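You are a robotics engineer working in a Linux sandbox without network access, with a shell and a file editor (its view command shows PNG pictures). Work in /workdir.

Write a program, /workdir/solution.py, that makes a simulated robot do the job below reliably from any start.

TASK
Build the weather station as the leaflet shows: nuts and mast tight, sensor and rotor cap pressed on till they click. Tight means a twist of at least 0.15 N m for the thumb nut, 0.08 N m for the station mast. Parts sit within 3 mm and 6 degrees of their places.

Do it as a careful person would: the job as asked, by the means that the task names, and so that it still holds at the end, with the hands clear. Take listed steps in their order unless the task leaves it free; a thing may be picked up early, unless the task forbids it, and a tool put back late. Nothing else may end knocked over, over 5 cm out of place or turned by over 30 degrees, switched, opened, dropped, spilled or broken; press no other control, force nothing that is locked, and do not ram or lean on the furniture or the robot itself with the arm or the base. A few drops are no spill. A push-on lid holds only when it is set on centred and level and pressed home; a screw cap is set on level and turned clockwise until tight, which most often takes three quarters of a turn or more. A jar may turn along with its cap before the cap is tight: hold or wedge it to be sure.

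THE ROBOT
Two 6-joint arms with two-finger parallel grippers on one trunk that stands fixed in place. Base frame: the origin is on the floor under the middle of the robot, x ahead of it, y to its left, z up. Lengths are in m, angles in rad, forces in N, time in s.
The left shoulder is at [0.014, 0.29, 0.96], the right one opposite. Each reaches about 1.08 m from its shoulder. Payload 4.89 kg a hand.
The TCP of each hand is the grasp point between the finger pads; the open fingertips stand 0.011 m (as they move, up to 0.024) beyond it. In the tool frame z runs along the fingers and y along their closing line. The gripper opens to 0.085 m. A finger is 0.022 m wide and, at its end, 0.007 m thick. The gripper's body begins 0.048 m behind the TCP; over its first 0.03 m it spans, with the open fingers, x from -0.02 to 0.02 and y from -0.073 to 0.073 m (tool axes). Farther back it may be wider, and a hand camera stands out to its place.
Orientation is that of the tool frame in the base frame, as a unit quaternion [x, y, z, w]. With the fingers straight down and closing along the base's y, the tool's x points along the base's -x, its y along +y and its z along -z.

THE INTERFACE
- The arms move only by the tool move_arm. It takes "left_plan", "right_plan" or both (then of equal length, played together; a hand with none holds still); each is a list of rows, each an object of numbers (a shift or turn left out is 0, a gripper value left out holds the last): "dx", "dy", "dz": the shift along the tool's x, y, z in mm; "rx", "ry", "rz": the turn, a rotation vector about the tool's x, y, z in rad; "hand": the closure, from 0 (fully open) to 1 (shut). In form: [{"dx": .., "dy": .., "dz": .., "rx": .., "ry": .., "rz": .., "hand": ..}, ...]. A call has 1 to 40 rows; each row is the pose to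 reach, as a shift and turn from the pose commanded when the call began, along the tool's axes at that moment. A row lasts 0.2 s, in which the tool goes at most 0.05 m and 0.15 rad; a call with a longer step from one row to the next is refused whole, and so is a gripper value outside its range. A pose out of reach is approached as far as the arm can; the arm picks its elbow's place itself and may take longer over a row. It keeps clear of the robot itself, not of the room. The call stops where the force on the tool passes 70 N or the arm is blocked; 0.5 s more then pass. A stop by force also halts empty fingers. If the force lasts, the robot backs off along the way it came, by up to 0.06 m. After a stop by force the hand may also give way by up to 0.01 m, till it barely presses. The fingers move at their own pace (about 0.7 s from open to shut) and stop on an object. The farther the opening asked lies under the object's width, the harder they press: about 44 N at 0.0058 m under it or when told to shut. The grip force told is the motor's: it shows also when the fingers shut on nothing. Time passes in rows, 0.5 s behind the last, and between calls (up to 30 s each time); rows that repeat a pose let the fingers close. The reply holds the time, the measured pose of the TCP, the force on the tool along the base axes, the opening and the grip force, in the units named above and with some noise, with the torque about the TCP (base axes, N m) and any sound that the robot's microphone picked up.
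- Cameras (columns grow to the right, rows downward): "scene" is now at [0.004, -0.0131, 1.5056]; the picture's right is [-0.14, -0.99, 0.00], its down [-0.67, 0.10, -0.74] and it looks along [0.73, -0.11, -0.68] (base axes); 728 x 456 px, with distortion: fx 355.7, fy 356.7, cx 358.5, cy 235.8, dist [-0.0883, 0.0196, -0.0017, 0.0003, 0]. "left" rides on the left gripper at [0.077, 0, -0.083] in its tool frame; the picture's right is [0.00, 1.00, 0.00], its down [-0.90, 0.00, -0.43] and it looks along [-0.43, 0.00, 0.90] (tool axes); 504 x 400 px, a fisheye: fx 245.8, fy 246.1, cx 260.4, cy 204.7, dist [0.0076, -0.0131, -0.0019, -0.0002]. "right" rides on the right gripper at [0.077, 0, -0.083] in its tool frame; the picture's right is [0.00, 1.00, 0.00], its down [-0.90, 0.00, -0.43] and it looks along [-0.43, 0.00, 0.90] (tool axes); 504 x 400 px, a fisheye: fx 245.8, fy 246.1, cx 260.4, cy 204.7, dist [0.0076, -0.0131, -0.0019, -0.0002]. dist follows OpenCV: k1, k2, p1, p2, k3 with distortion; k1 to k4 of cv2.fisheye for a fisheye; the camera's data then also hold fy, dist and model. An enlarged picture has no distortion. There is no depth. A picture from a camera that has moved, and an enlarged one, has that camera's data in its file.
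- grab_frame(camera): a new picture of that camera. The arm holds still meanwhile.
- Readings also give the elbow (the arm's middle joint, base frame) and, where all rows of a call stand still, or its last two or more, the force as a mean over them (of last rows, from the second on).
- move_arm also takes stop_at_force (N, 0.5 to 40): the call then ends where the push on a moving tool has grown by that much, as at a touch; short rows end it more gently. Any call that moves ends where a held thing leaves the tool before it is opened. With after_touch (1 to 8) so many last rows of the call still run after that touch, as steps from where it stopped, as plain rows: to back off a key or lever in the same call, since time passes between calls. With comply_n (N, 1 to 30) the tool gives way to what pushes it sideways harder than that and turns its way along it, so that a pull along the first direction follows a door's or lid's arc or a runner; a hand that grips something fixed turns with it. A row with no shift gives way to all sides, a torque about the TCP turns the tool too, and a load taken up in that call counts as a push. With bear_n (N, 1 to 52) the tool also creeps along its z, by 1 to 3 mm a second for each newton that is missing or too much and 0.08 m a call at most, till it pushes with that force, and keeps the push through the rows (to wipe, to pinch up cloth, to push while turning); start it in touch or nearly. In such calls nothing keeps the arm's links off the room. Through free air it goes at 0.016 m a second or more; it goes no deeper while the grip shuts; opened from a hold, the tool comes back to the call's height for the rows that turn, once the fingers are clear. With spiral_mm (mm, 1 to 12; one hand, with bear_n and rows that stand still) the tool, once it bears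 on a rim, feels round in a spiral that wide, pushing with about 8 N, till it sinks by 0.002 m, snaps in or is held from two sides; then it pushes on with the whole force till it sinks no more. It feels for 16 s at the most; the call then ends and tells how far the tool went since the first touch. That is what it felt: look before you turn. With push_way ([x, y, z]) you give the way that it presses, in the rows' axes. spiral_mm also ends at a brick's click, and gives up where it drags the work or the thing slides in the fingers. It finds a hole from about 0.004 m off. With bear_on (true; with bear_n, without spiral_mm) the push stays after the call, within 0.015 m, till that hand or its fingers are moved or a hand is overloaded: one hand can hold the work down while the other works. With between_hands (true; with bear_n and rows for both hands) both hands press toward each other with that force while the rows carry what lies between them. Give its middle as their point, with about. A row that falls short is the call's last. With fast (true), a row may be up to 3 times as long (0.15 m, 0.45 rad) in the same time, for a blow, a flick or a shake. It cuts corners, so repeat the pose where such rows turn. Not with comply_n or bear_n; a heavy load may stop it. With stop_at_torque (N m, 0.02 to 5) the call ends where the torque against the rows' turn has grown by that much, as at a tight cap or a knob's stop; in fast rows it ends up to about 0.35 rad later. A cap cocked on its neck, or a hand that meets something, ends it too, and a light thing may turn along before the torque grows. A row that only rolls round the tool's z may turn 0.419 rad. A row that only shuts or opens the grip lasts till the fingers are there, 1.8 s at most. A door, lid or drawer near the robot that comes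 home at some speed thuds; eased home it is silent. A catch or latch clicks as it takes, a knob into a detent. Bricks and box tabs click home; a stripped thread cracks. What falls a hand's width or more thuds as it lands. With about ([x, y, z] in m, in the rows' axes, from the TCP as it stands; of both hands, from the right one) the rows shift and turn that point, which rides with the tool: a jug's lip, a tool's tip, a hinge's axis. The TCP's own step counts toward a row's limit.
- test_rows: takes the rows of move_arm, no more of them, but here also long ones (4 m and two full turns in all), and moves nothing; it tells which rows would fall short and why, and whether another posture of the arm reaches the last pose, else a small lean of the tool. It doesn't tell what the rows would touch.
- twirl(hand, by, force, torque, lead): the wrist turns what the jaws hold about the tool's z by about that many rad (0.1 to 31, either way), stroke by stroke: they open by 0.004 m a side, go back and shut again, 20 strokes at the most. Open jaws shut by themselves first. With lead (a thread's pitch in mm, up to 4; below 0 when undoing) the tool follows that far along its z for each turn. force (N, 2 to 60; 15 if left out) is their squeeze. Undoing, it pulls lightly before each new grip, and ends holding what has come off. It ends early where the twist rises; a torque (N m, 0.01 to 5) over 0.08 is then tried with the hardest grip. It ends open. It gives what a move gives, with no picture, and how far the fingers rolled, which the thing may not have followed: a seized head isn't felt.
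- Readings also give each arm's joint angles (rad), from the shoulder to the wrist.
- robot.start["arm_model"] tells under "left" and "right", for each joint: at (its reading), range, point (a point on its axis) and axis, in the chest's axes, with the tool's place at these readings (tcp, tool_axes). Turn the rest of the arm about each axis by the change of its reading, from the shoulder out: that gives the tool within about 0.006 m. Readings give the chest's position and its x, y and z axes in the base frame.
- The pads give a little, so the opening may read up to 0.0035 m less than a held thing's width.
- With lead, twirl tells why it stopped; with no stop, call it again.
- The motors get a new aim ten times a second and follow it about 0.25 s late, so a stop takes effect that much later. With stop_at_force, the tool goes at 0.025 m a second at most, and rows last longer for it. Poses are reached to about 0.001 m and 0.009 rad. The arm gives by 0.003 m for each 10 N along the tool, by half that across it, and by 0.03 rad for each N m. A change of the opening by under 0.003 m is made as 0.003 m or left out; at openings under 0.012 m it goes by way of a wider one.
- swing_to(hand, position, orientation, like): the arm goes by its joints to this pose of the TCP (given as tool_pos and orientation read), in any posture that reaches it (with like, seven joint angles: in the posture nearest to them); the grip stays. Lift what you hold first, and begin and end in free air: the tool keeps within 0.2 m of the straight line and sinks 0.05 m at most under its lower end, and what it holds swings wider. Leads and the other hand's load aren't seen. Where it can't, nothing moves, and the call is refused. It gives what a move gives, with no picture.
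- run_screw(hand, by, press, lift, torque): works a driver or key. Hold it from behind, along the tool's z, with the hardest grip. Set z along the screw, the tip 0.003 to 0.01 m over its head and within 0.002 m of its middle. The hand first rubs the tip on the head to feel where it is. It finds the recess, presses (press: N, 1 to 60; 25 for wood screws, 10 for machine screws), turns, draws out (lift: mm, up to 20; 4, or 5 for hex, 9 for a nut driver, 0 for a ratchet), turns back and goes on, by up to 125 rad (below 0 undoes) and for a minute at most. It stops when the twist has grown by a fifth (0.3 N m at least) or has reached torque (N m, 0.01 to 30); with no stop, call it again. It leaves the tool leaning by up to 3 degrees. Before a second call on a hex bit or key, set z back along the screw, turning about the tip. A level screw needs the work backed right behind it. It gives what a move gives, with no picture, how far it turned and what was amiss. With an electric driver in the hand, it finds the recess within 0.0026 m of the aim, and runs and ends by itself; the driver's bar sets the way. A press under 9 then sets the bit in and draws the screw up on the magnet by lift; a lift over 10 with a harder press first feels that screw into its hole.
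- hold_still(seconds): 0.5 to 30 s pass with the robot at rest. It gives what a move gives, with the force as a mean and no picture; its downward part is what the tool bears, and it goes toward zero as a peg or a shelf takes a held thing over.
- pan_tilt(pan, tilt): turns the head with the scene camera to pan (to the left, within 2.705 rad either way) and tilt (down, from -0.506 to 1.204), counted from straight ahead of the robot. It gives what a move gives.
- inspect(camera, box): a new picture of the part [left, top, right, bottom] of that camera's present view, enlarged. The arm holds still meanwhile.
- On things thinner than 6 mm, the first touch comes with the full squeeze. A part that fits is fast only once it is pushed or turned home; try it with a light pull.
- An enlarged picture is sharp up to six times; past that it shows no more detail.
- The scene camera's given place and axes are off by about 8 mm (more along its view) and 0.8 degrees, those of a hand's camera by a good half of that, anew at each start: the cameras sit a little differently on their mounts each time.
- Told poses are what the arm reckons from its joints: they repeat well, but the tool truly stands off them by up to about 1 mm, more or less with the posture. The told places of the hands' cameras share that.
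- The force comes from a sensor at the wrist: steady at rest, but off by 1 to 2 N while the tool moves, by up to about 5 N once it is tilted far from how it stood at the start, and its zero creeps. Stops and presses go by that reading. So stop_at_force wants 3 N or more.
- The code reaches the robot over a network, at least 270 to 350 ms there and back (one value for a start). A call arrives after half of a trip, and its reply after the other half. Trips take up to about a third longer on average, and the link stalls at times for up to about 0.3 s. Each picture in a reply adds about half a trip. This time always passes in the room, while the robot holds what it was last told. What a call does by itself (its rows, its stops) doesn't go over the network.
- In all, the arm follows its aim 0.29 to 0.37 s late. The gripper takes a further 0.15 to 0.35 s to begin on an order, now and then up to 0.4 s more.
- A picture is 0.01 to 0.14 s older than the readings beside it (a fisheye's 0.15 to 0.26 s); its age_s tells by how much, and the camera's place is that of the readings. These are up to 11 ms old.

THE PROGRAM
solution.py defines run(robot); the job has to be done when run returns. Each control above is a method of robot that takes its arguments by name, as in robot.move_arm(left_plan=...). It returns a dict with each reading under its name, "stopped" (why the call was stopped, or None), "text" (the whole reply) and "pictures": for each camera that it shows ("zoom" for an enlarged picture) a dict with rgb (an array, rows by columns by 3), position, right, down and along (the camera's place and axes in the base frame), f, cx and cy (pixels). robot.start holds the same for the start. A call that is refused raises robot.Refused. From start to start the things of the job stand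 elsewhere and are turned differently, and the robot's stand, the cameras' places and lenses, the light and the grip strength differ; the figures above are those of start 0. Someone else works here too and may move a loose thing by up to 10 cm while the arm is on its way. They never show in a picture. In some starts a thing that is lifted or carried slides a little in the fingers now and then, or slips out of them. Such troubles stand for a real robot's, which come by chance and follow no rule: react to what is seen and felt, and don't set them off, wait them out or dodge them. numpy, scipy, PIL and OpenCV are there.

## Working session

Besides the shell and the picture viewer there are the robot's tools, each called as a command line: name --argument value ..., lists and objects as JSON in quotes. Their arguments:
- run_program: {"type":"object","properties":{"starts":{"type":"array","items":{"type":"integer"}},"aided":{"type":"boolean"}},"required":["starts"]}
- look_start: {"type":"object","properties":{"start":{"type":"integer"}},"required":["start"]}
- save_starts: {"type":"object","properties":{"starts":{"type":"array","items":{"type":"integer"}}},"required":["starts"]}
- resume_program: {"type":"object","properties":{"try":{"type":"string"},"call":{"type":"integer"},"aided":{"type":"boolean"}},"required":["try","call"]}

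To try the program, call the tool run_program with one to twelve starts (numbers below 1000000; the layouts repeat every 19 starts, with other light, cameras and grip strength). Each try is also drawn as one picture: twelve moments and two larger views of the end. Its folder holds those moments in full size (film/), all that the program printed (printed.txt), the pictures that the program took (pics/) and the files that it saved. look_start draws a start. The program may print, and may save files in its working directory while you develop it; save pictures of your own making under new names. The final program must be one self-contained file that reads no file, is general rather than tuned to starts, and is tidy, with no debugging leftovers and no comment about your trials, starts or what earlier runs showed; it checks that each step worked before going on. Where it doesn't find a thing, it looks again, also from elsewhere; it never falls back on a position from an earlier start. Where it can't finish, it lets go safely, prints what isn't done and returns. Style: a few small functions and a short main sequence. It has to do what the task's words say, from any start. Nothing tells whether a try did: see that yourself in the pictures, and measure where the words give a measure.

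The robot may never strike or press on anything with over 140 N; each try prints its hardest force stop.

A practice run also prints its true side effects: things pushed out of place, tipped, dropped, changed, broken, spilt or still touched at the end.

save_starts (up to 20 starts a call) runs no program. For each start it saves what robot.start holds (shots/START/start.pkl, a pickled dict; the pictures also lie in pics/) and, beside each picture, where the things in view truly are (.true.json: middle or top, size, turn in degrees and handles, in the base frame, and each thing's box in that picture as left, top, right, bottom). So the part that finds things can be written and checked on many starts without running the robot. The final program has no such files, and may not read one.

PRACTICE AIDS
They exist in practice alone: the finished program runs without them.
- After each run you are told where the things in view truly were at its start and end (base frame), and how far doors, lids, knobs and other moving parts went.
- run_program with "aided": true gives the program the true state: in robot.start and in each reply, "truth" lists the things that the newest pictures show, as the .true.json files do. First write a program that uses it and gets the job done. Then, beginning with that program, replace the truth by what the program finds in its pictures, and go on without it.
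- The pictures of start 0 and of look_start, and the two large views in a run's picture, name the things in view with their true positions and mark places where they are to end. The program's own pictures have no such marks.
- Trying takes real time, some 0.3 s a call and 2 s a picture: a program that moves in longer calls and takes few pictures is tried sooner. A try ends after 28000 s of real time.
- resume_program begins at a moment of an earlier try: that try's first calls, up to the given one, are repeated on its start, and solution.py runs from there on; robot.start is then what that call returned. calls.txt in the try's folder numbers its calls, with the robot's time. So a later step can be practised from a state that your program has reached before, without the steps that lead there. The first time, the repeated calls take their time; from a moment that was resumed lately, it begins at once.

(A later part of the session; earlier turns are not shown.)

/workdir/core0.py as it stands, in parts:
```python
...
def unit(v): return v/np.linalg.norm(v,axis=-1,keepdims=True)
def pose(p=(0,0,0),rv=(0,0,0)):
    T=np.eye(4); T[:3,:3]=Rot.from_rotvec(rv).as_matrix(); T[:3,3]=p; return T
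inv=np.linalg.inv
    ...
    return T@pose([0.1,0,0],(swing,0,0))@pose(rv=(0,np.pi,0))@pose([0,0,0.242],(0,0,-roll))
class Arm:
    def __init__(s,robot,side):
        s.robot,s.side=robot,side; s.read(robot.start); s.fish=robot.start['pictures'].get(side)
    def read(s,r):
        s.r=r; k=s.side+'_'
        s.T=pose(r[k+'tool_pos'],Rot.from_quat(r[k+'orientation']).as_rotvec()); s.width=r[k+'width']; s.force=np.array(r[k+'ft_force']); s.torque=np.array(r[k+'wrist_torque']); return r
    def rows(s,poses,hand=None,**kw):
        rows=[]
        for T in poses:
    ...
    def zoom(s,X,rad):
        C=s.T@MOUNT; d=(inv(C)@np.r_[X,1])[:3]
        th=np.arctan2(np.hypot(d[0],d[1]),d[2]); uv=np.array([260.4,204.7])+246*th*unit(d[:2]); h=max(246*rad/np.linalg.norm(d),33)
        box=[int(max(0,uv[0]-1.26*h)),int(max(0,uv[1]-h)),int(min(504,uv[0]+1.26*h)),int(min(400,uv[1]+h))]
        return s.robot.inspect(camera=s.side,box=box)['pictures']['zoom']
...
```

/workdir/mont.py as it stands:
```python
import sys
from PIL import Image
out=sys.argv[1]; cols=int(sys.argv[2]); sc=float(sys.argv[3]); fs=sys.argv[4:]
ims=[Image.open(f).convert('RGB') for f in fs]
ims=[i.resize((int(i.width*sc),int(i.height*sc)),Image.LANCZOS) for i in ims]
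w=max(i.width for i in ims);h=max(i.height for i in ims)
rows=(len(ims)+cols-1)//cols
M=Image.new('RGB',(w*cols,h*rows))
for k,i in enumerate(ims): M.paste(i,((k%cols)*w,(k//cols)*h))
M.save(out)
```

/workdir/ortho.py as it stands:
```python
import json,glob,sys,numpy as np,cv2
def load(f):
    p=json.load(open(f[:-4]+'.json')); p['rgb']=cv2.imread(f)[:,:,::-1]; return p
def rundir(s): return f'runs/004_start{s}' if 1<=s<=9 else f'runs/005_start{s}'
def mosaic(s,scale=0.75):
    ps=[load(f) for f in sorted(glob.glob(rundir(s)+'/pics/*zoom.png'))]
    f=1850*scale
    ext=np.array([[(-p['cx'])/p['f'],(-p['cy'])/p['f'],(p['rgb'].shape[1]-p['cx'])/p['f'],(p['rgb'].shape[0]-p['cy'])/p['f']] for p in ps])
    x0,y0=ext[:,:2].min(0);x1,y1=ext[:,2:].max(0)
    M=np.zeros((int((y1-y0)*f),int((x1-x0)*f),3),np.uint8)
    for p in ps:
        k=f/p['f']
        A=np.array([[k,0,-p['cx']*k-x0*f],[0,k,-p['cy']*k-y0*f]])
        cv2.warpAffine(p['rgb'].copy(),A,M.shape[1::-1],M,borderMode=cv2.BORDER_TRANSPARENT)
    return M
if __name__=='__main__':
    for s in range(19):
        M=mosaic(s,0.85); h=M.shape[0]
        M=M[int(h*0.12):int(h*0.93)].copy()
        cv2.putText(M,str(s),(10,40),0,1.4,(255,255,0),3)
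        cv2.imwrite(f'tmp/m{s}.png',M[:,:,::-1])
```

```bash
cd /workdir; ls runs/006_start0/pics | grep zoom.png | tr '\n' ' '; cat runs/006_start0/pics/$(ls runs/006_start0/pics | grep zoom.json | head -1); Z=($(ls runs/006_start0/pics/*zoom.png)); python3 mont.py tmp/a.png 4 0.95 ${Z[@]:0:12}; python3 mont.py tmp/b.png 4 0.95 ${Z[@]:12:12}; python3 mont.py tmp/c.png 4 0.95 ${Z[@]:24:12}
```

```text
006_zoom.png 010_zoom.png 014_zoom.png 019_zoom.png 025_zoom.png 029_zoom.png 033_zoom.png 039_zoom.png 043_zoom.png 048_zoom.png 055_zoom.png 059_zoom.png 065_zoom.png 069_zoom.png 073_zoom.png 079_zoom.png 082_zoom.png 090_zoom.png 094_zoom.png 100_zoom.png 104_zoom.png 110_zoom.png 113_zoom.png 118_zoom.png 124_zoom.png 127_zoom.png 133_zoom.png 136_zoom.png 143_zoom.png 147_zoom.png 152_zoom.png 156_zoom.png 160_zoom.png {"position": [0.7618, -0.1949, 1.0439], "right": [0.0011, 1.0, 0.0077], "down": [0.9029, -0.0043, 0.4297], "along": [0.4298, 0.0065, -0.9029], "f": 418.8, "cx": 252.8, "cy": 255.7, "age_s": 0.182}
```

View /workdir/tmp/a.png

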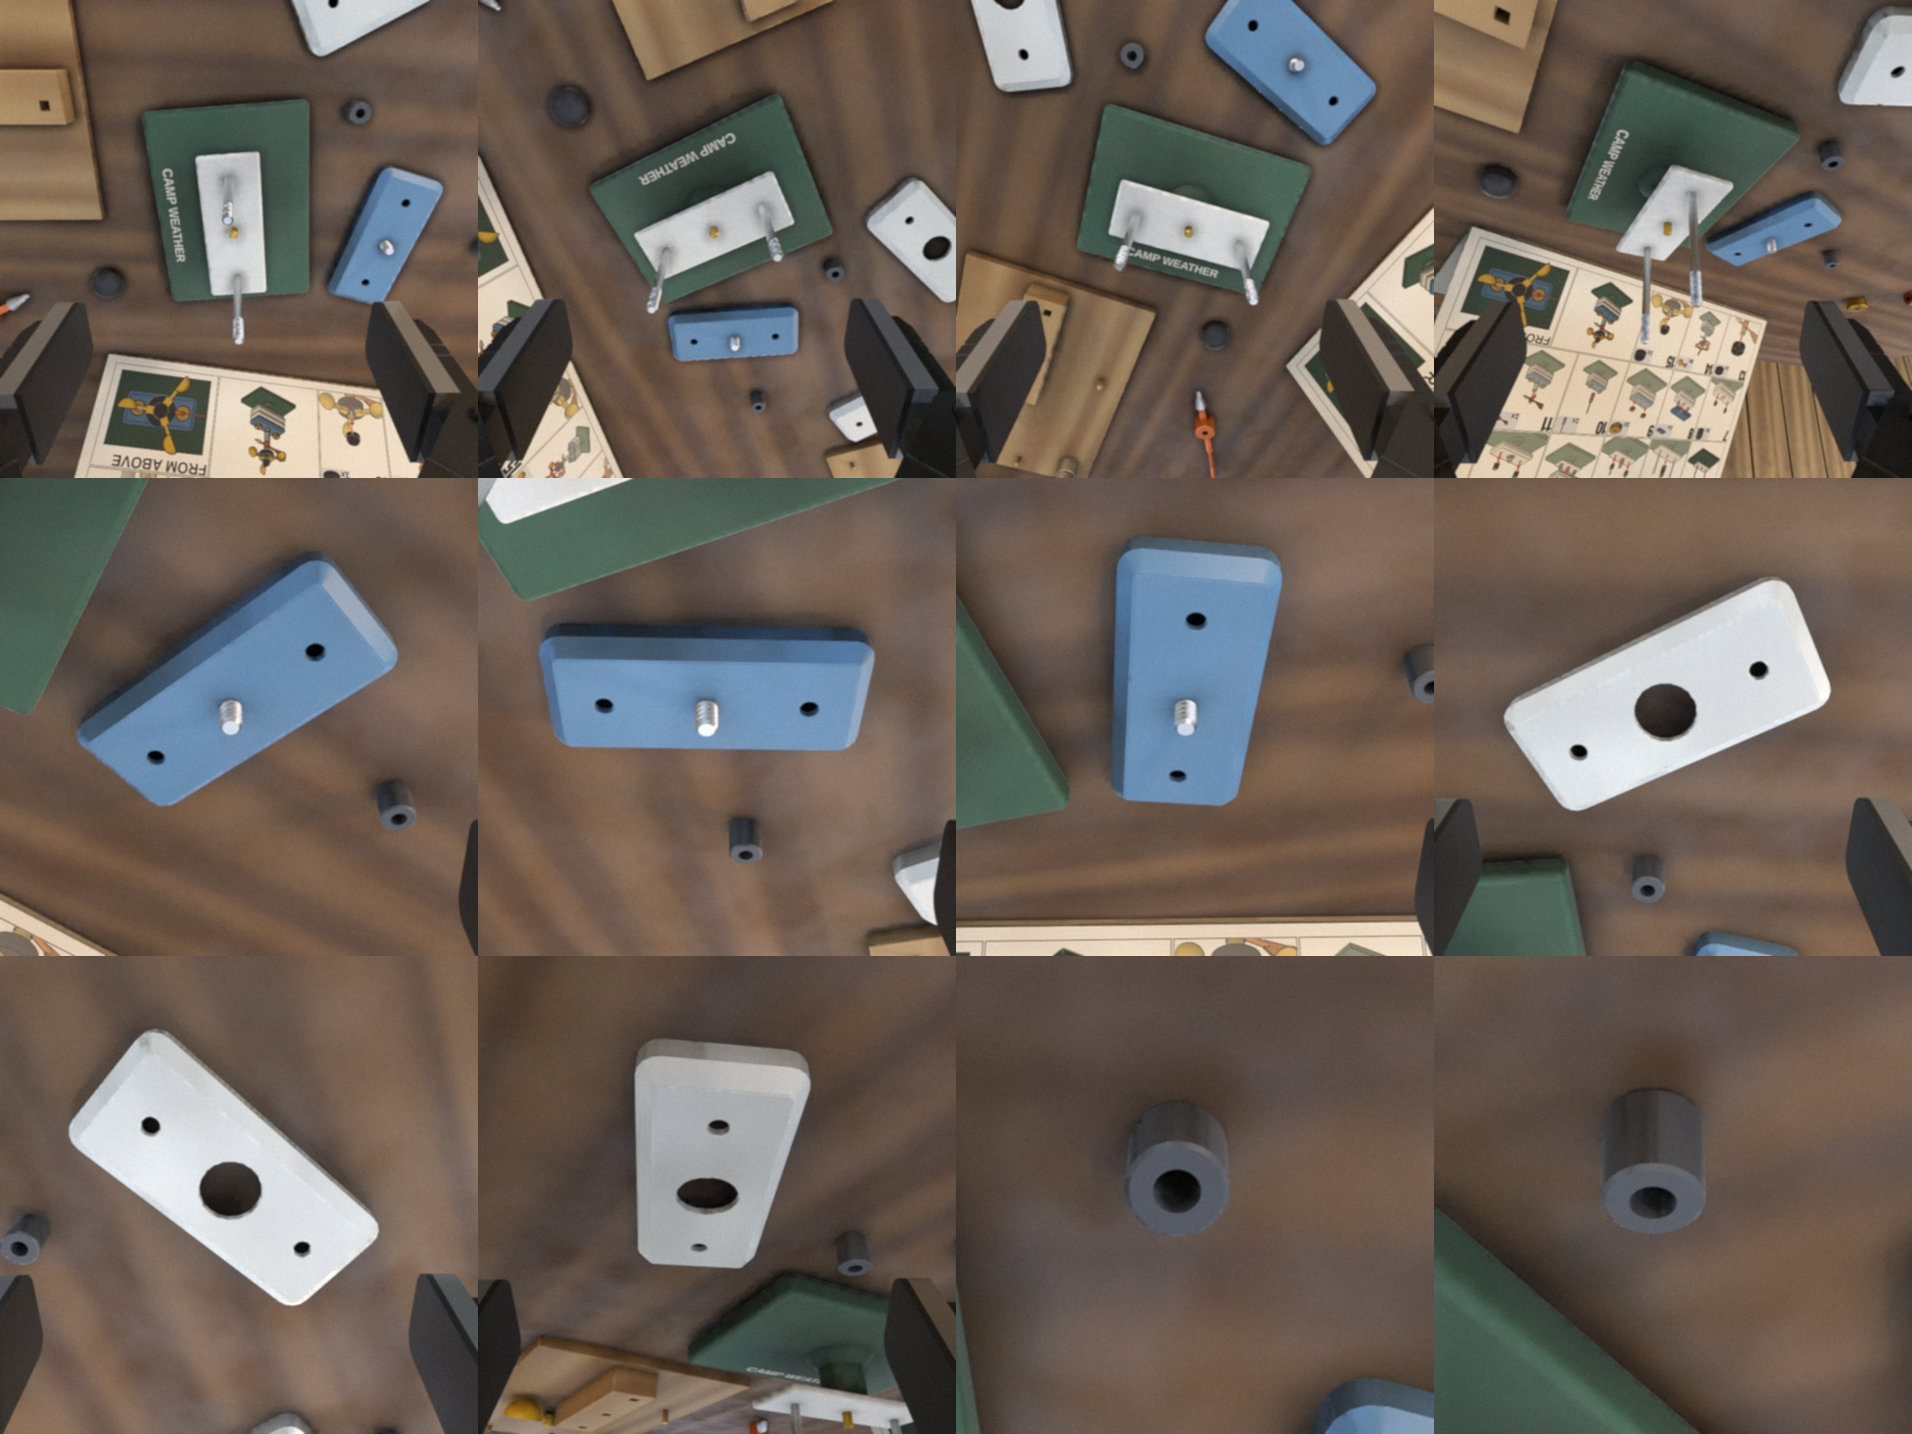

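View /workdir/tmp/b.png

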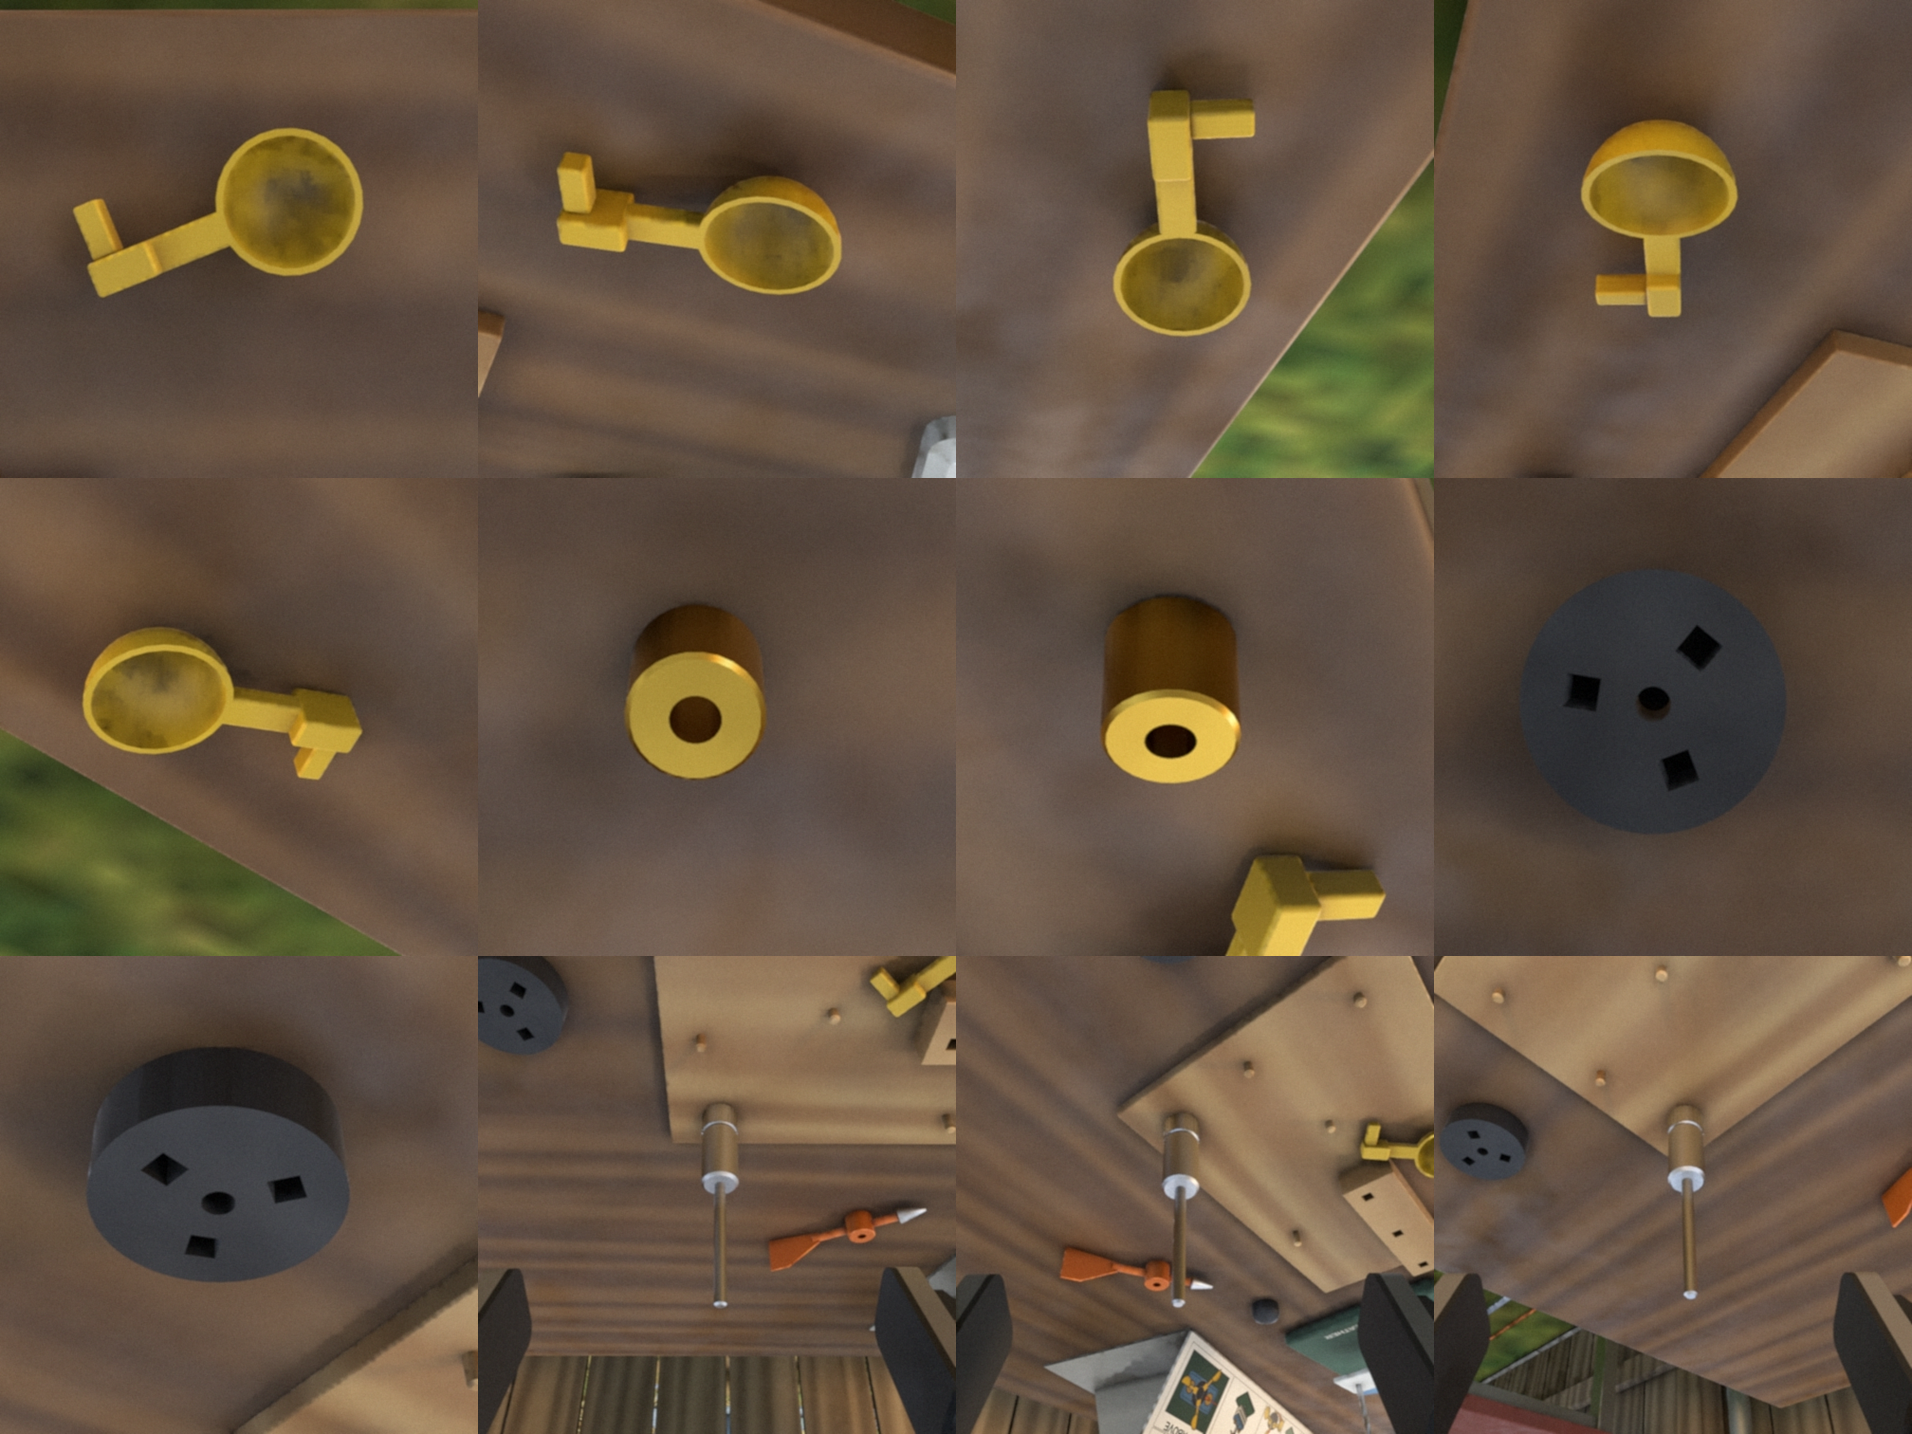

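View /workdir/tmp/c.png

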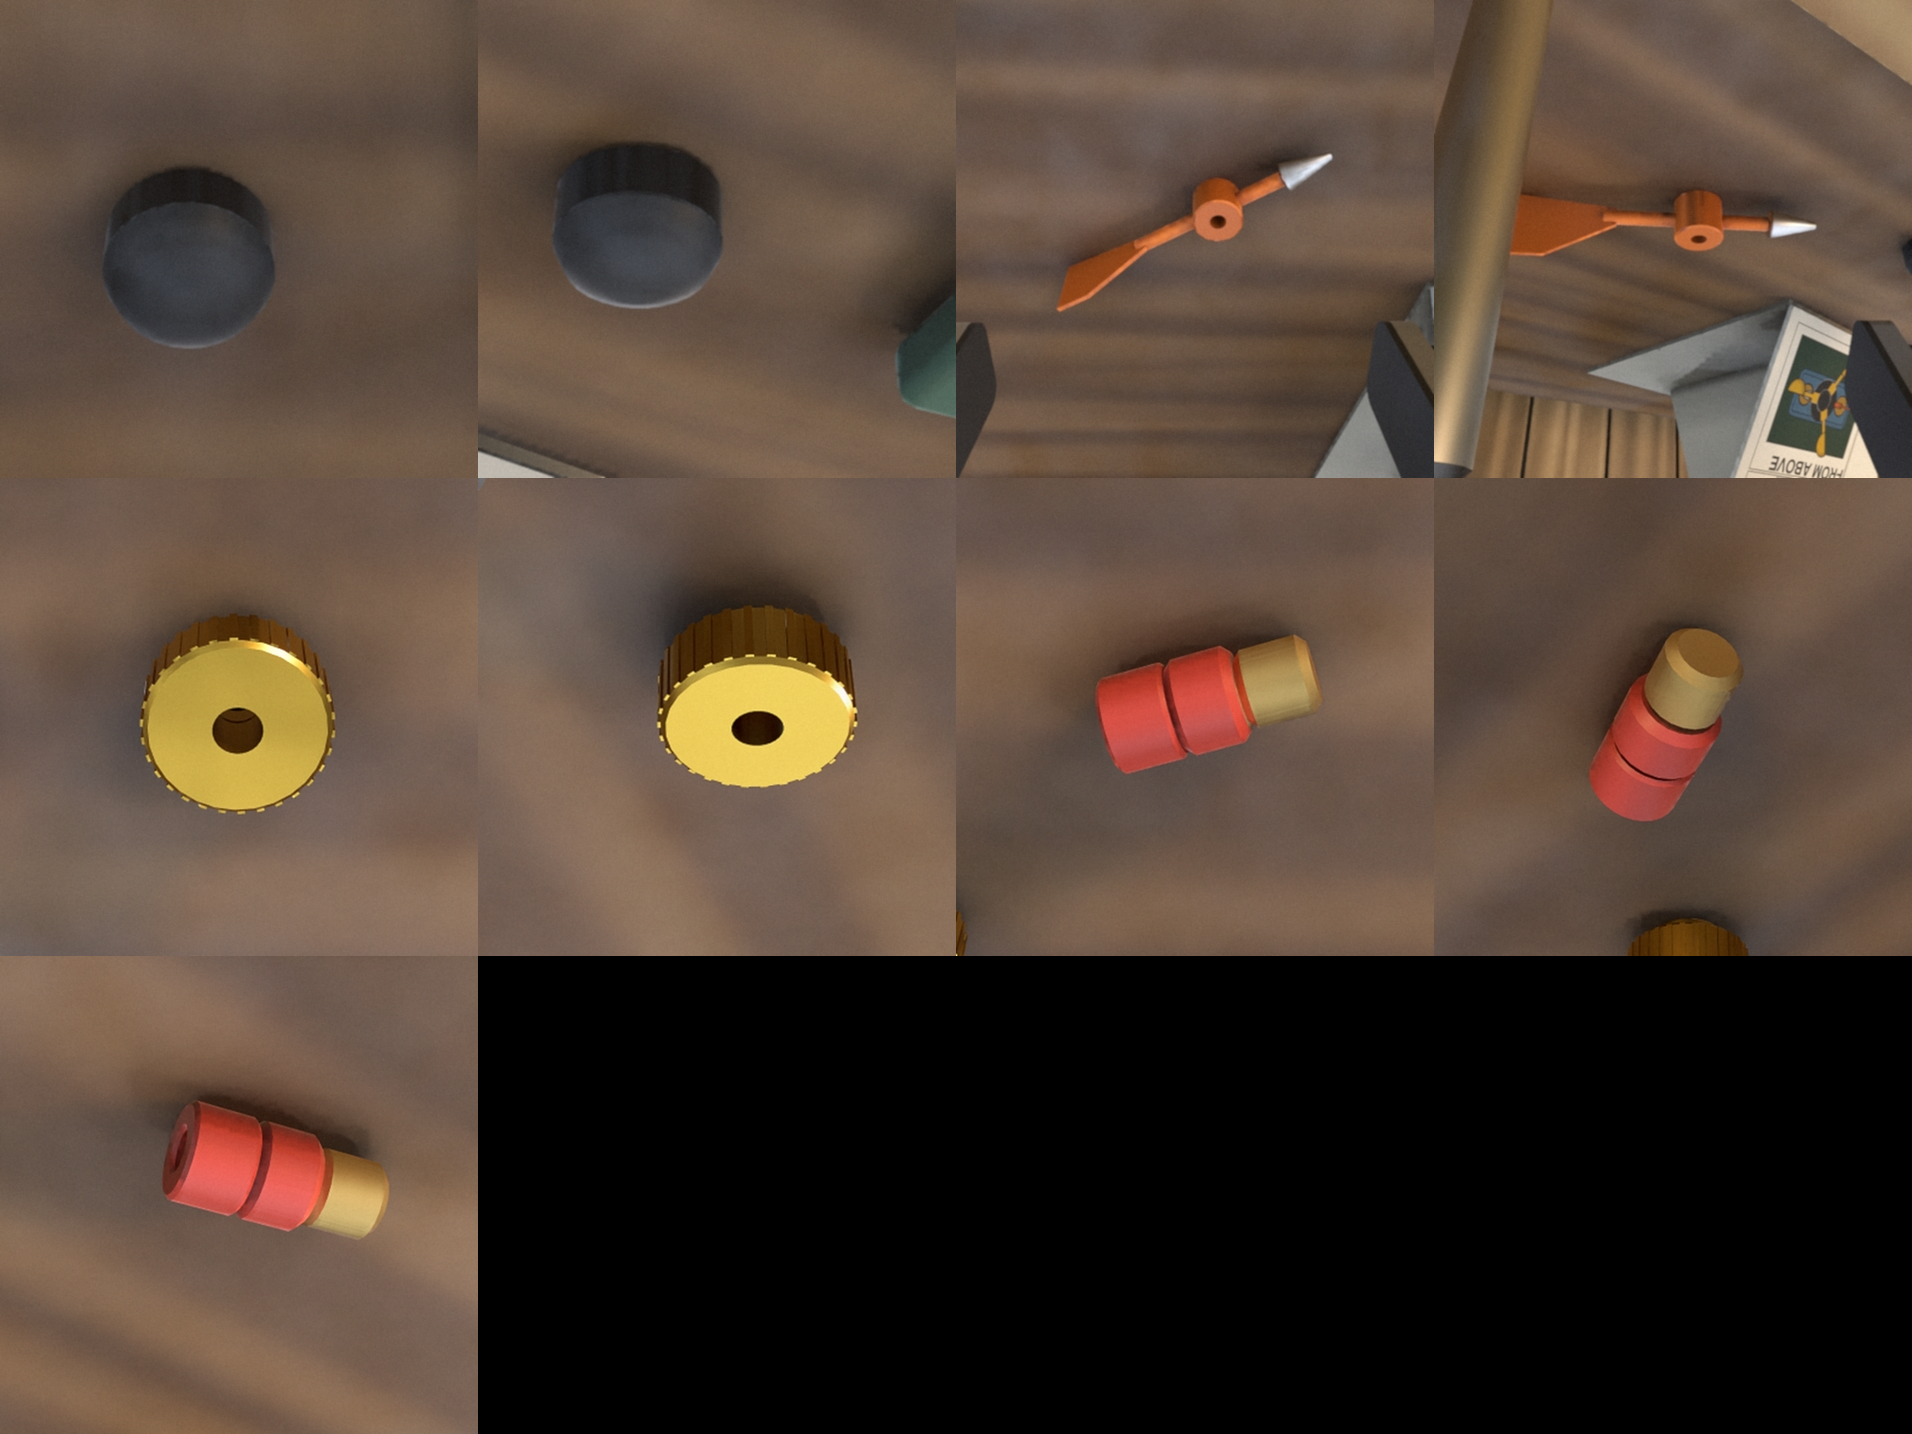

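```bash
cd /workdir
python3 - <<'E'
exec(open('/workdir/core0.py').read())
import glob
from ortho import load
log=json.load(open('runs/006_start0/log.json')); Z=sorted(glob.glob('runs/006_start0/pics/*zoom.png'))
D={'left':[],'right':[]}
for l,f in zip(log,Z):
    p=load(f); C=np.eye(4);C[:3,:3]=np.array([p['right'],p['down'],p['along']]).T;C[:3,3]=p['position']
    M=inv(np.array(l['T']))@C; D[l['side']].append(np.r_[M[:3,3]*1000,Rot.from_matrix(M[:3,:3]@pose(rv=(0,0,-np.pi/2))[:3,:3]).as_rotvec()])
for k in D: print(k,np.round(np.mean(D[k],0),4),np.round(np.std(D[k],0),4))
print([ (l['name'],load(f)['f']) for l,f in zip(log,Z)])
E
```

```text
left [ 7.63904e+01 -1.07500e-01 -8.35241e+01  7.00000e-04 -4.42900e-01
  2.00000e-03] [0.1928 0.3607 0.2195 0.0016 0.0013 0.0008]
right [ 7.67499e+01 -1.99100e-01 -8.25086e+01  3.00000e-04 -4.43200e-01
  1.90000e-03] [0.3067 0.2791 0.1663 0.0014 0.0013 0.0009]
[('foot', 418.8), ('foot', 417.4), ('foot', 419.5), ('foot', 418.8), ('roof', 725.4), ('roof', 725.4), ('roof', 724.8), ('louvre', 559.6), ('louvre', 562.9), ('louvre', 558.9), ('spacer', 1468.8), ('spacer', 1468.8), ('cup', 859.3), ('cup', 860.1), ('cup', 860.1), ('cup', 866.4), ('cup', 866.4), ('collar', 1468.8), ('collar', 1468.8), ('hub', 999.0), ('hub', 990.6), ('mast', 527.6), ('mast', 530.2), ('mast', 527.2), ('cap', 1468.8), ('cap', 1450.8), ('vane', 570.5), ('vane', 573.6), ('nut', 1415.8), ('nut', 1415.8), ('sensor', 1305.7), ('sensor', 1305.7), ('sensor', 1305.7)]
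```

```bash
cd /workdir; cat > eng.py <<'E'
import numpy as np, cv2, json, glob
from scipy.spatial import ConvexHull
from scipy.optimize import least_squares
from scipy.spatial.transform import Rotation as Rot
exec(open('/workdir/core0.py').read().split('class Arm')[0])
def apply(T,P): return P@T[:3,:3].T+T[:3,3]
def ring(r,z,x=0,y=0,n=32):
    a=(np.arange(n)+.5)*2*np.pi/n
    return np.c_[x+r*np.cos(a),y+r*np.sin(a),np.full(n,z)]
def lathe(*rz,x=0,y=0,n=32): return np.vstack([ring(r,z,x,y,n) for r,z in rz])
def slab(lx,ly,r,z):
    P=ring(r,z,n=16); return P+np.sign(P)*[lx/2-r,ly/2-r,0]
def box(xs,ys,zs): return np.array([(x,y,z) for x in xs for y in ys for z in zs],float)
def dome(r,h,z,n=7): return [(r*np.cos(a),z+h*np.sin(a)) for a in np.linspace(0,1.45,n)]
class Shape:
    def __init__(s,solids,marks=(),step=1.0):
        s.solids=[np.asarray(v)/1000 for v in solids]; s.planes=[]; E=[]
        for k,V in enumerate(s.solids):
            H=ConvexHull(V); s.planes.append(np.unique(H.equations.round(6),axis=0)); N=H.equations[:,:3]
            for f,(tri,nb) in enumerate(zip(H.simplices,H.neighbors)):
                E+=[(V[tri[j-1]],V[tri[j-2]],N[f],N[g],k) for j,g in enumerate(nb) if g>f and N[f]@N[g]<0.9999]
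        for L in marks:
            L=L/1000; n=unit(np.cross(L[1]-L[0],L[2]-L[1]))
            E+=[(a,b,n,-n*0,-1) for a,b in zip(L,np.roll(L,1,0))]
        A,B,N1,N2,K=map(np.array,zip(*E)); ln=np.linalg.norm(B-A,axis=1); n=np.ceil(ln/step*1000).astype(int)
        i=np.repeat(np.arange(len(n)),n); t=np.concatenate([(np.arange(m)+.5)/m for m in n])
        s.P=A[i]+(B-A)[i]*t[:,None]; s.D=unit(B-A)[i]; s.N1,s.N2,s.K=N1[i],N2[i],K[i]; s.W=(ln/n)[i]*1000/step
        s.crease=(s.N1*s.N2).sum(1)<0.87
    def hides(s,P,eye):
        out=np.zeros(len(P),bool)
        for Q in s.planes:
            a,b=P@Q[:,:3].T+Q[:,3]+5e-5,Q[:,:3]@eye+Q[:,3]
            t=a/(a-b+1e-12)
            enter=np.where((a>0),np.where(b<0,t,9),0).max(1); leave=np.where((b>0)&(a<=0),t,1).min(1)
            out|=enter<leave
        return out
    def seen(s,eye):
        v=eye-s.P; f1,f2=(v*s.N1).sum(1)>0,(v*s.N2).sum(1)>0
        i=np.flatnonzero((f1!=f2)|(f1&s.crease))
        return i[~s.hides(s.P[i],eye)]
class View:
    def __init__(s,p,E=np.eye(4)):
        s.told=np.eye(4); s.told[:3]=np.array([p['right'],p['down'],p['along'],p['position']]).T
        s.C=s.told@E; s.f,s.c=p['f'],np.array([p['cx'],p['cy']]); s.rgb=p['rgb']
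        s.img=cv2.GaussianBlur(np.sqrt(s.rgb.astype(np.float32)+8),(0,0),1.0)
    def project(s,X,C=None):
        Y=apply(inv(s.C if C is None else C),X); return s.c+s.f*Y[...,:2]/Y[...,2:]
    def ray(s,uv): return unit(np.r_[(np.array(uv)-s.c)/s.f,1]@s.C[:3,:3].T)
def edges(view,shape,T,reach,others=()):
    eye=view.C[:3,3]; i=shape.seen(apply(inv(T),eye)); X=apply(T,shape.P[i])
    for sh,U in others:
        k=~sh.hides(apply(inv(U),X),apply(inv(U),eye)); i,X=i[k],X[k]
    uv=view.project(X); t=view.project(X+shape.D[i]@T[:3,:3].T*1e-4)-uv; n=unit(t)[:,::-1]*[1,-1]
    k=(abs(uv-251.5)<245).all(1); i,uv,n,t=i[k],uv[k],n[k],t[k]
    off=np.arange(-reach-2,reach+3.); g=0
    for a in(-1,0,1):
        Q=(uv[:,None]+n[:,None]*off[:,None]+a*1.2*unit(t)[:,None]).astype(np.float32)
        g=g+cv2.remap(view.img,Q[...,0],Q[...,1],cv2.INTER_LINEAR,borderMode=cv2.BORDER_REPLICATE)/3
    g=np.linalg.norm(g[:,2:]-g[:,:-2],axis=2)
    mid=g[:,1:-1]; peak=(mid>=g[:,:-2])&(mid>=g[:,2:]); val=np.where(peak,np.minimum(mid,1.0)**.5*np.exp(-.5*(off[2:-2]/reach*1.5)**2),0)*(mid>0.12)
    j=val.argmax(1); r=np.arange(len(j)); a,b,c=g[r,j],g[r,j+1],g[r,j+2]
    d=off[2:-2][j]+np.clip(0.5*(a-c)/(a-2*b+c-1e-9),-.5,.5)
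    w=shape.W[i]*np.linalg.norm(t,axis=1)/np.linalg.norm(t,axis=1).max()
    return i,uv+n*d[:,None],n,w*np.clip(b/0.6,0,1)*(val.max(1)>0),d,w
def draw(view,shape,T,others=(),sc=1):
    im=cv2.resize(view.rgb,None,fx=sc,fy=sc); i=shape.seen(apply(inv(T),view.C[:3,3]))
    for u in (view.project(apply(T,shape.P[i]))+.5)*sc-.5: cv2.circle(im,tuple(np.round(u*16).astype(int)),9,(0,255,0),-1,cv2.LINE_AA,4)
    return im
E
cat > models.py <<'E'
from eng import *
def plate(d,top):
    return np.vstack([slab(d['L'],d['W'],d['r'],0),slab(d['L'],d['W'],d['r'],d['h']),slab(d['L2'],d['W2'],d['r2'],d['H'])])
M={}
M['foot']=(dict(bh=12.,dl=110.,dw=40.,dz=50.,dt=4.,rr=3.,rx=35.,rz=125.,pr=3.,pz=60.),lambda d:Shape([box((-80,80),(-60,60),(0,d['bh'])),box((-d['dl']/2,d['dl']/2),(-d['dw']/2,d['dw']/2),(d['dz']-d['dt'],d['dz'])),lathe((d['pr'],d['dz']),(d['pr'],d['pz']),n=16)]+[lathe((d['rr'],d['dz']),(d['rr'],d['rz']-2),(d['rr']-1.5,d['rz']),x=x*d['rx'],n=16) for x in(-1,1)],step=2))
M['louvre']=(dict(L=120.,W=54.,r=8.,h=8.,L2=108.,W2=42.,r2=3.,H=14.,hr=3.5,hx=35.,cr=12.),lambda d:Shape([plate(d,0)],[ring(d['hr'],d['H'],x*d['hx'],n=16) for x in(-1,1)]+[ring(d['cr'],d['H'])],step=2))
M['roof']=(dict(L=120.,W=54.,r=8.,h=8.,L2=108.,W2=42.,r2=3.,H=14.,hr=3.5,hx=35.,sr=4.,sz=26.),lambda d:Shape([plate(d,0),lathe((d['sr'],d['H']),(d['sr'],d['sz']),n=16)],[ring(d['hr'],d['H'],x*d['hx'],n=16) for x in(-1,1)],step=2))
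def tube(d): return Shape([lathe((d['r'],0),(d['r'],d['h']-d['c']),(d['r']-d['c'],d['h']))],[ring(d['hr'],d['h'],n=24)])
M['spacer']=(dict(r=7.5,h=16.,c=.6,hr=3.4),tube)
M['collar']=(dict(r=8.75,h=18.,c=.8,hr=3.2),tube)
M['nut']=(dict(r=12.,h=10.,c=.8,hr=3.2),tube)
M['hub']=(dict(r=25.,h=16.,hr=3.2,sx=13.5,sw=3.3),lambda d:Shape([lathe((d['r'],0),(d['r'],d['h']),n=48)],[ring(d['hr'],d['h'],n=16)]+[ring(d['sw']*2**.5,d['h'],d['sx'],n=4)@pose(rv=(0,0,k*2*np.pi/3))[:3,:3] for k in range(3)]))
M['cap']=(dict(r=12.,h=10.,dh=6.),lambda d:Shape([lathe((d['r'],0),*dome(d['r'],d['dh'],d['h']))],[ring(d['r']+.05,d['h'])]))
M['mast']=(dict(r=9.,h=45.,sr=3.,sz=115.),lambda d:Shape([lathe((d['r'],0),(d['r'],d['h'])),lathe((d['sr'],d['h']),(d['sr'],d['sz']-1.5),(d['sr']-1.5,d['sz']),n=16)],step=1.5))
M['sensor']=(dict(r=8.,g=12.,h=23.,r2=6.5,H=34.,c=1.,c2=1.5,hr=3.2),lambda d:Shape([lathe((d['r']-d['c'],0),(d['r'],d['c']),(d['r'],d['g']-d['c']),(d['r']-d['c'],d['g'])),lathe((d['r']-d['c'],d['g']),(d['r'],d['g']+d['c']),(d['r'],d['h']-d['c2']),(d['r']-d['c2'],d['h'])),lathe((d['r2'],d['h']),(d['r2'],d['H']-d['c']),(d['r2']-d['c'],d['H']))],[ring(d['hr'],0,n=16)[::-1]]))
X2Z=np.array([[0,0,1],[0,1,0],[-1,0,0.]]).T
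def alongx(P,z): return P[:,[2,0,1]]+[0,0,z]
M['vane']=(dict(r=9.5,h=16.,hr=3.3,az=8.,ar=2.8,n0=28.,n1=48.,nr=5.,t0=-32.,t1=-62.,t2=-80.,tz=28.,tb=1.,tw=1.),lambda d:Shape([lathe((d['r'],0),(d['r'],d['h'])),alongx(lathe((d['ar'],d['t0']-4),(d['ar'],d['n0']),n=12),d['az']),alongx(lathe((d['nr'],d['n0']),(1,d['n1']),n=16),d['az']),np.array([(x,y,z) for y in(-d['tw'],d['tw']) for x,z in((d['t0'],d['az']-2),(d['t0'],d['az']+2),(d['t1'],d['tz']),(d['t2'],d['tz']),(d['t2'],d['tb']),(d['t1'],d['tb']))])],[ring(d['hr'],d['h'],n=16)],step=1.5))
# cup: origin on the peg's axis at the block's underside, +x to the bowl, bowl open to +y
def bowl(P,d): return P[:,[1,2,0]]*[1,-1,1]+[d['bx'],d['by'],d['bz']]
M['cup']=(dict(pw=3.,pl=11.,b0=-3.5,b1=11.,bw=6.,bh=7.,aw=3.,a0=.2,a1=6.8,bx=43.,by=3.,bz=3.5,R=15.,Ri=13.5),lambda d:Shape([box((-d['pw'],d['pw']),(-d['pw'],d['pw']),(-d['pl'],0)),box((d['b0'],d['b1']),(-d['bw'],d['bw']),(0,d['bh'])),box((d['b1'],d['bx']-d['R']+.7),(-d['aw'],d['aw']),(d['a0'],d['a1'])),bowl(lathe(*dome(d['R'],d['R'],0,9)),d)],[bowl(ring(d['Ri'],0),d)]))
E
cat > calib0.py <<'E'
from models import *
from ortho import load
import pickle,sys
log=json.load(open('runs/006_start0/log.json')); Z=sorted(glob.glob('runs/006_start0/pics/*zoom.png'))
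pics={}
for l,f in zip(log,Z): pics.setdefault(l['name'],[]).append(load(f))
def tri(name,obs,E=np.eye(4)):
    # obs: (index in name's pics, x, y in montage tile coords at 0.95 scale)
    A=np.zeros((3,3));b=np.zeros(3)
    for k,u,v in obs:
        V=View(pics[name][k],E); d=V.ray((u/0.9484,v/0.9484)); Q=np.eye(3)-np.outer(d,d); A+=Q;b+=Q@V.C[:3,3]
    return np.linalg.solve(A,b)
if __name__=='__main__':
    tracks=[('foot',[(0,233,233),(1,714-478,231),(2,1188-956,231),(3,1667-1434,231)]),
    ('roof',[(0,315,651-478),(1,809-478,709-478),(2,1196-956,620-478)]),('roof',[(0,156,757-478),(1,604-478,705-478),(2,1178-956,775-478)]),
    ('louvre',[(0,1759-1434,670-478),(1,302,1249-956),(2,718-478,1126-956)]),('louvre',[(0,1578-1434,752-478),(1,151,1126-956),(2,699-478,1247-956)]),
    ('collar',[(0,695-478,719-478),(1,1170-956,741-478)]),('hub',[(0,1654-1434,703-478),(1,218,1203-956)]),('spacer',[(0,1177-956,1191-956),(1,1654-1434,1202-956)]),
    ('cup',[(0,289,201),(1,771-478,244),(2,1182-956,283),(3,1659-1434,194),(4,158,698-478)]),
    ('mast',[(0,720-478,1303-956),(1,1178-956,1302-956),(2,1690-1434,1294-956)])]
    def res(x):
        E=pose(x[:3],x[3:]); r=[]
        for n,o in tracks:
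            X=tri(n,o,E)
            for k,u,v in o: V=View(pics[n][k],E); r+=list((V.project(X)-np.array([u,v])/0.9484)/V.f*200)
        return np.r_[r,x[:3]/0.004*.2,x[3:]/.007*.2]
    s=least_squares(res,np.zeros(6),x_scale=.001,diff_step=None,loss='soft_l1',f_scale=.3); print(s.x,np.round(s.fun,1)); E=pose(s.x[:3],s.x[3:]); np.save('tmp/E0.npy',E)
    for n,o in tracks: print(n,np.round(tri(n,o,E)*1000,1))
    print('deck corners',[np.round(tri('foot',o,E)*1000,1) for o in ([(0,197,154),(1,636-478,232),(2,1268-956,222)],[(0,196,154),(1,772-478,172),(2,1111-956,229)])])
    print('rod tips',[np.round(tri('foot',o,E)*1000,1) for o in ([(0,238,340),(1,652-478,308),(2,1253-956,301),(3,1646-1434,342)],[(0,228,221),(1,777-478,257),(2,1120-956,265),(3,1696-1434,305)])])
    print('mast shoulder',np.round(tri('mast',[(0,720-478,1182-956),(1,1181-956,1186-956),(2,1686-1434,1179-956)],E)*1000,1))
    print('vane',np.round(tri('vane',[(0,1218-956,222),(1,1698-1434,239)],E)*1000,1),np.round(tri('vane',[(0,1332-956,156),(1,1816-1434,227)],E)*1000,1))
    print('cap',np.round(tri('cap',[(0,189,265),(1,638-478,235)],E)*1000,1))
    print('cup pegend',np.round(tri('cup',[(0,88,203),(1,576-478,157),(2,1253-956,118),(3,1598-1434,291)],E)*1000,1))
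    print('nut',np.round(tri('nut',[(0,238,730-478),(1,757-478,728-478)])*1000,1))
    print('sensor',np.round(tri('sensor',[(0,1310-956,673-478),(1,1703-1434,656-478)])*1000,1),np.round(tri('sensor',[(0,1110-956,725-478),(2,180,1148-956)])*1000,1))
E
python3 calib0.py
```

```text
[ 0.0024685   0.00239388 -0.00150687 -0.00562177  0.00812928 -0.0060624 ] [-0.  -0.1 -0.2  0.3 -0.   0.3  0.3 -0.2  0.1  0.2  0.1 -0.3  0.   0.2
 -0.1 -0.   0.   0.   0.   0.  -0.  -0.2  0.1 -0.1  0.3  0.2 -0.  -0.2
 -0.2  0.2 -0.1 -0.  -0.  -0.  -0.   0.  -0.1  0.1  0.2 -0.   0.   0.
 -0.  -0.  -0.1 -0.1 -0.   0.4 -0.  -0.1  0.  -0.3 -0.   0.1  0.1  0.5
  0.  -0.3 -0.  -0.2  0.1  0.1 -0.1 -0.2  0.2 -0.2]
foot [ 876.4 -193.2  796.6]
roof [869.6 -57.  754.2]
roof [942.  -78.2 754.2]
louvre [698.9 -60.2 753.6]
louvre [ 732.7 -127.4  754.3]
collar [ 638.3 -511.3  757.6]
hub [ 785.1 -629.1  755.4]
spacer [ 801.6 -102.3  755.6]
cup [ 646.  -253.9  754.8]
mast [ 859.8 -529.8  867.5]
deck corners [array([ 899.6, -200.1,  767.9]), array([ 825.4, -216.4,  785.8])]
rod tips [array([ 913.9, -189.9,  863.9]), array([ 839.6, -195.6,  863.2])]
mast shoulder [ 859.3 -530.1  799.3]
vane [ 981.1 -418.   758.1] [ 955.8 -375.2  750.1]
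cap [ 945.5 -304.   747.7]
cup pegend [ 646.4 -299.   746.5]
nut [636.7 279.  756.5]
sensor [936.  231.9 753.9] [945.1 200.7 750.3]
```

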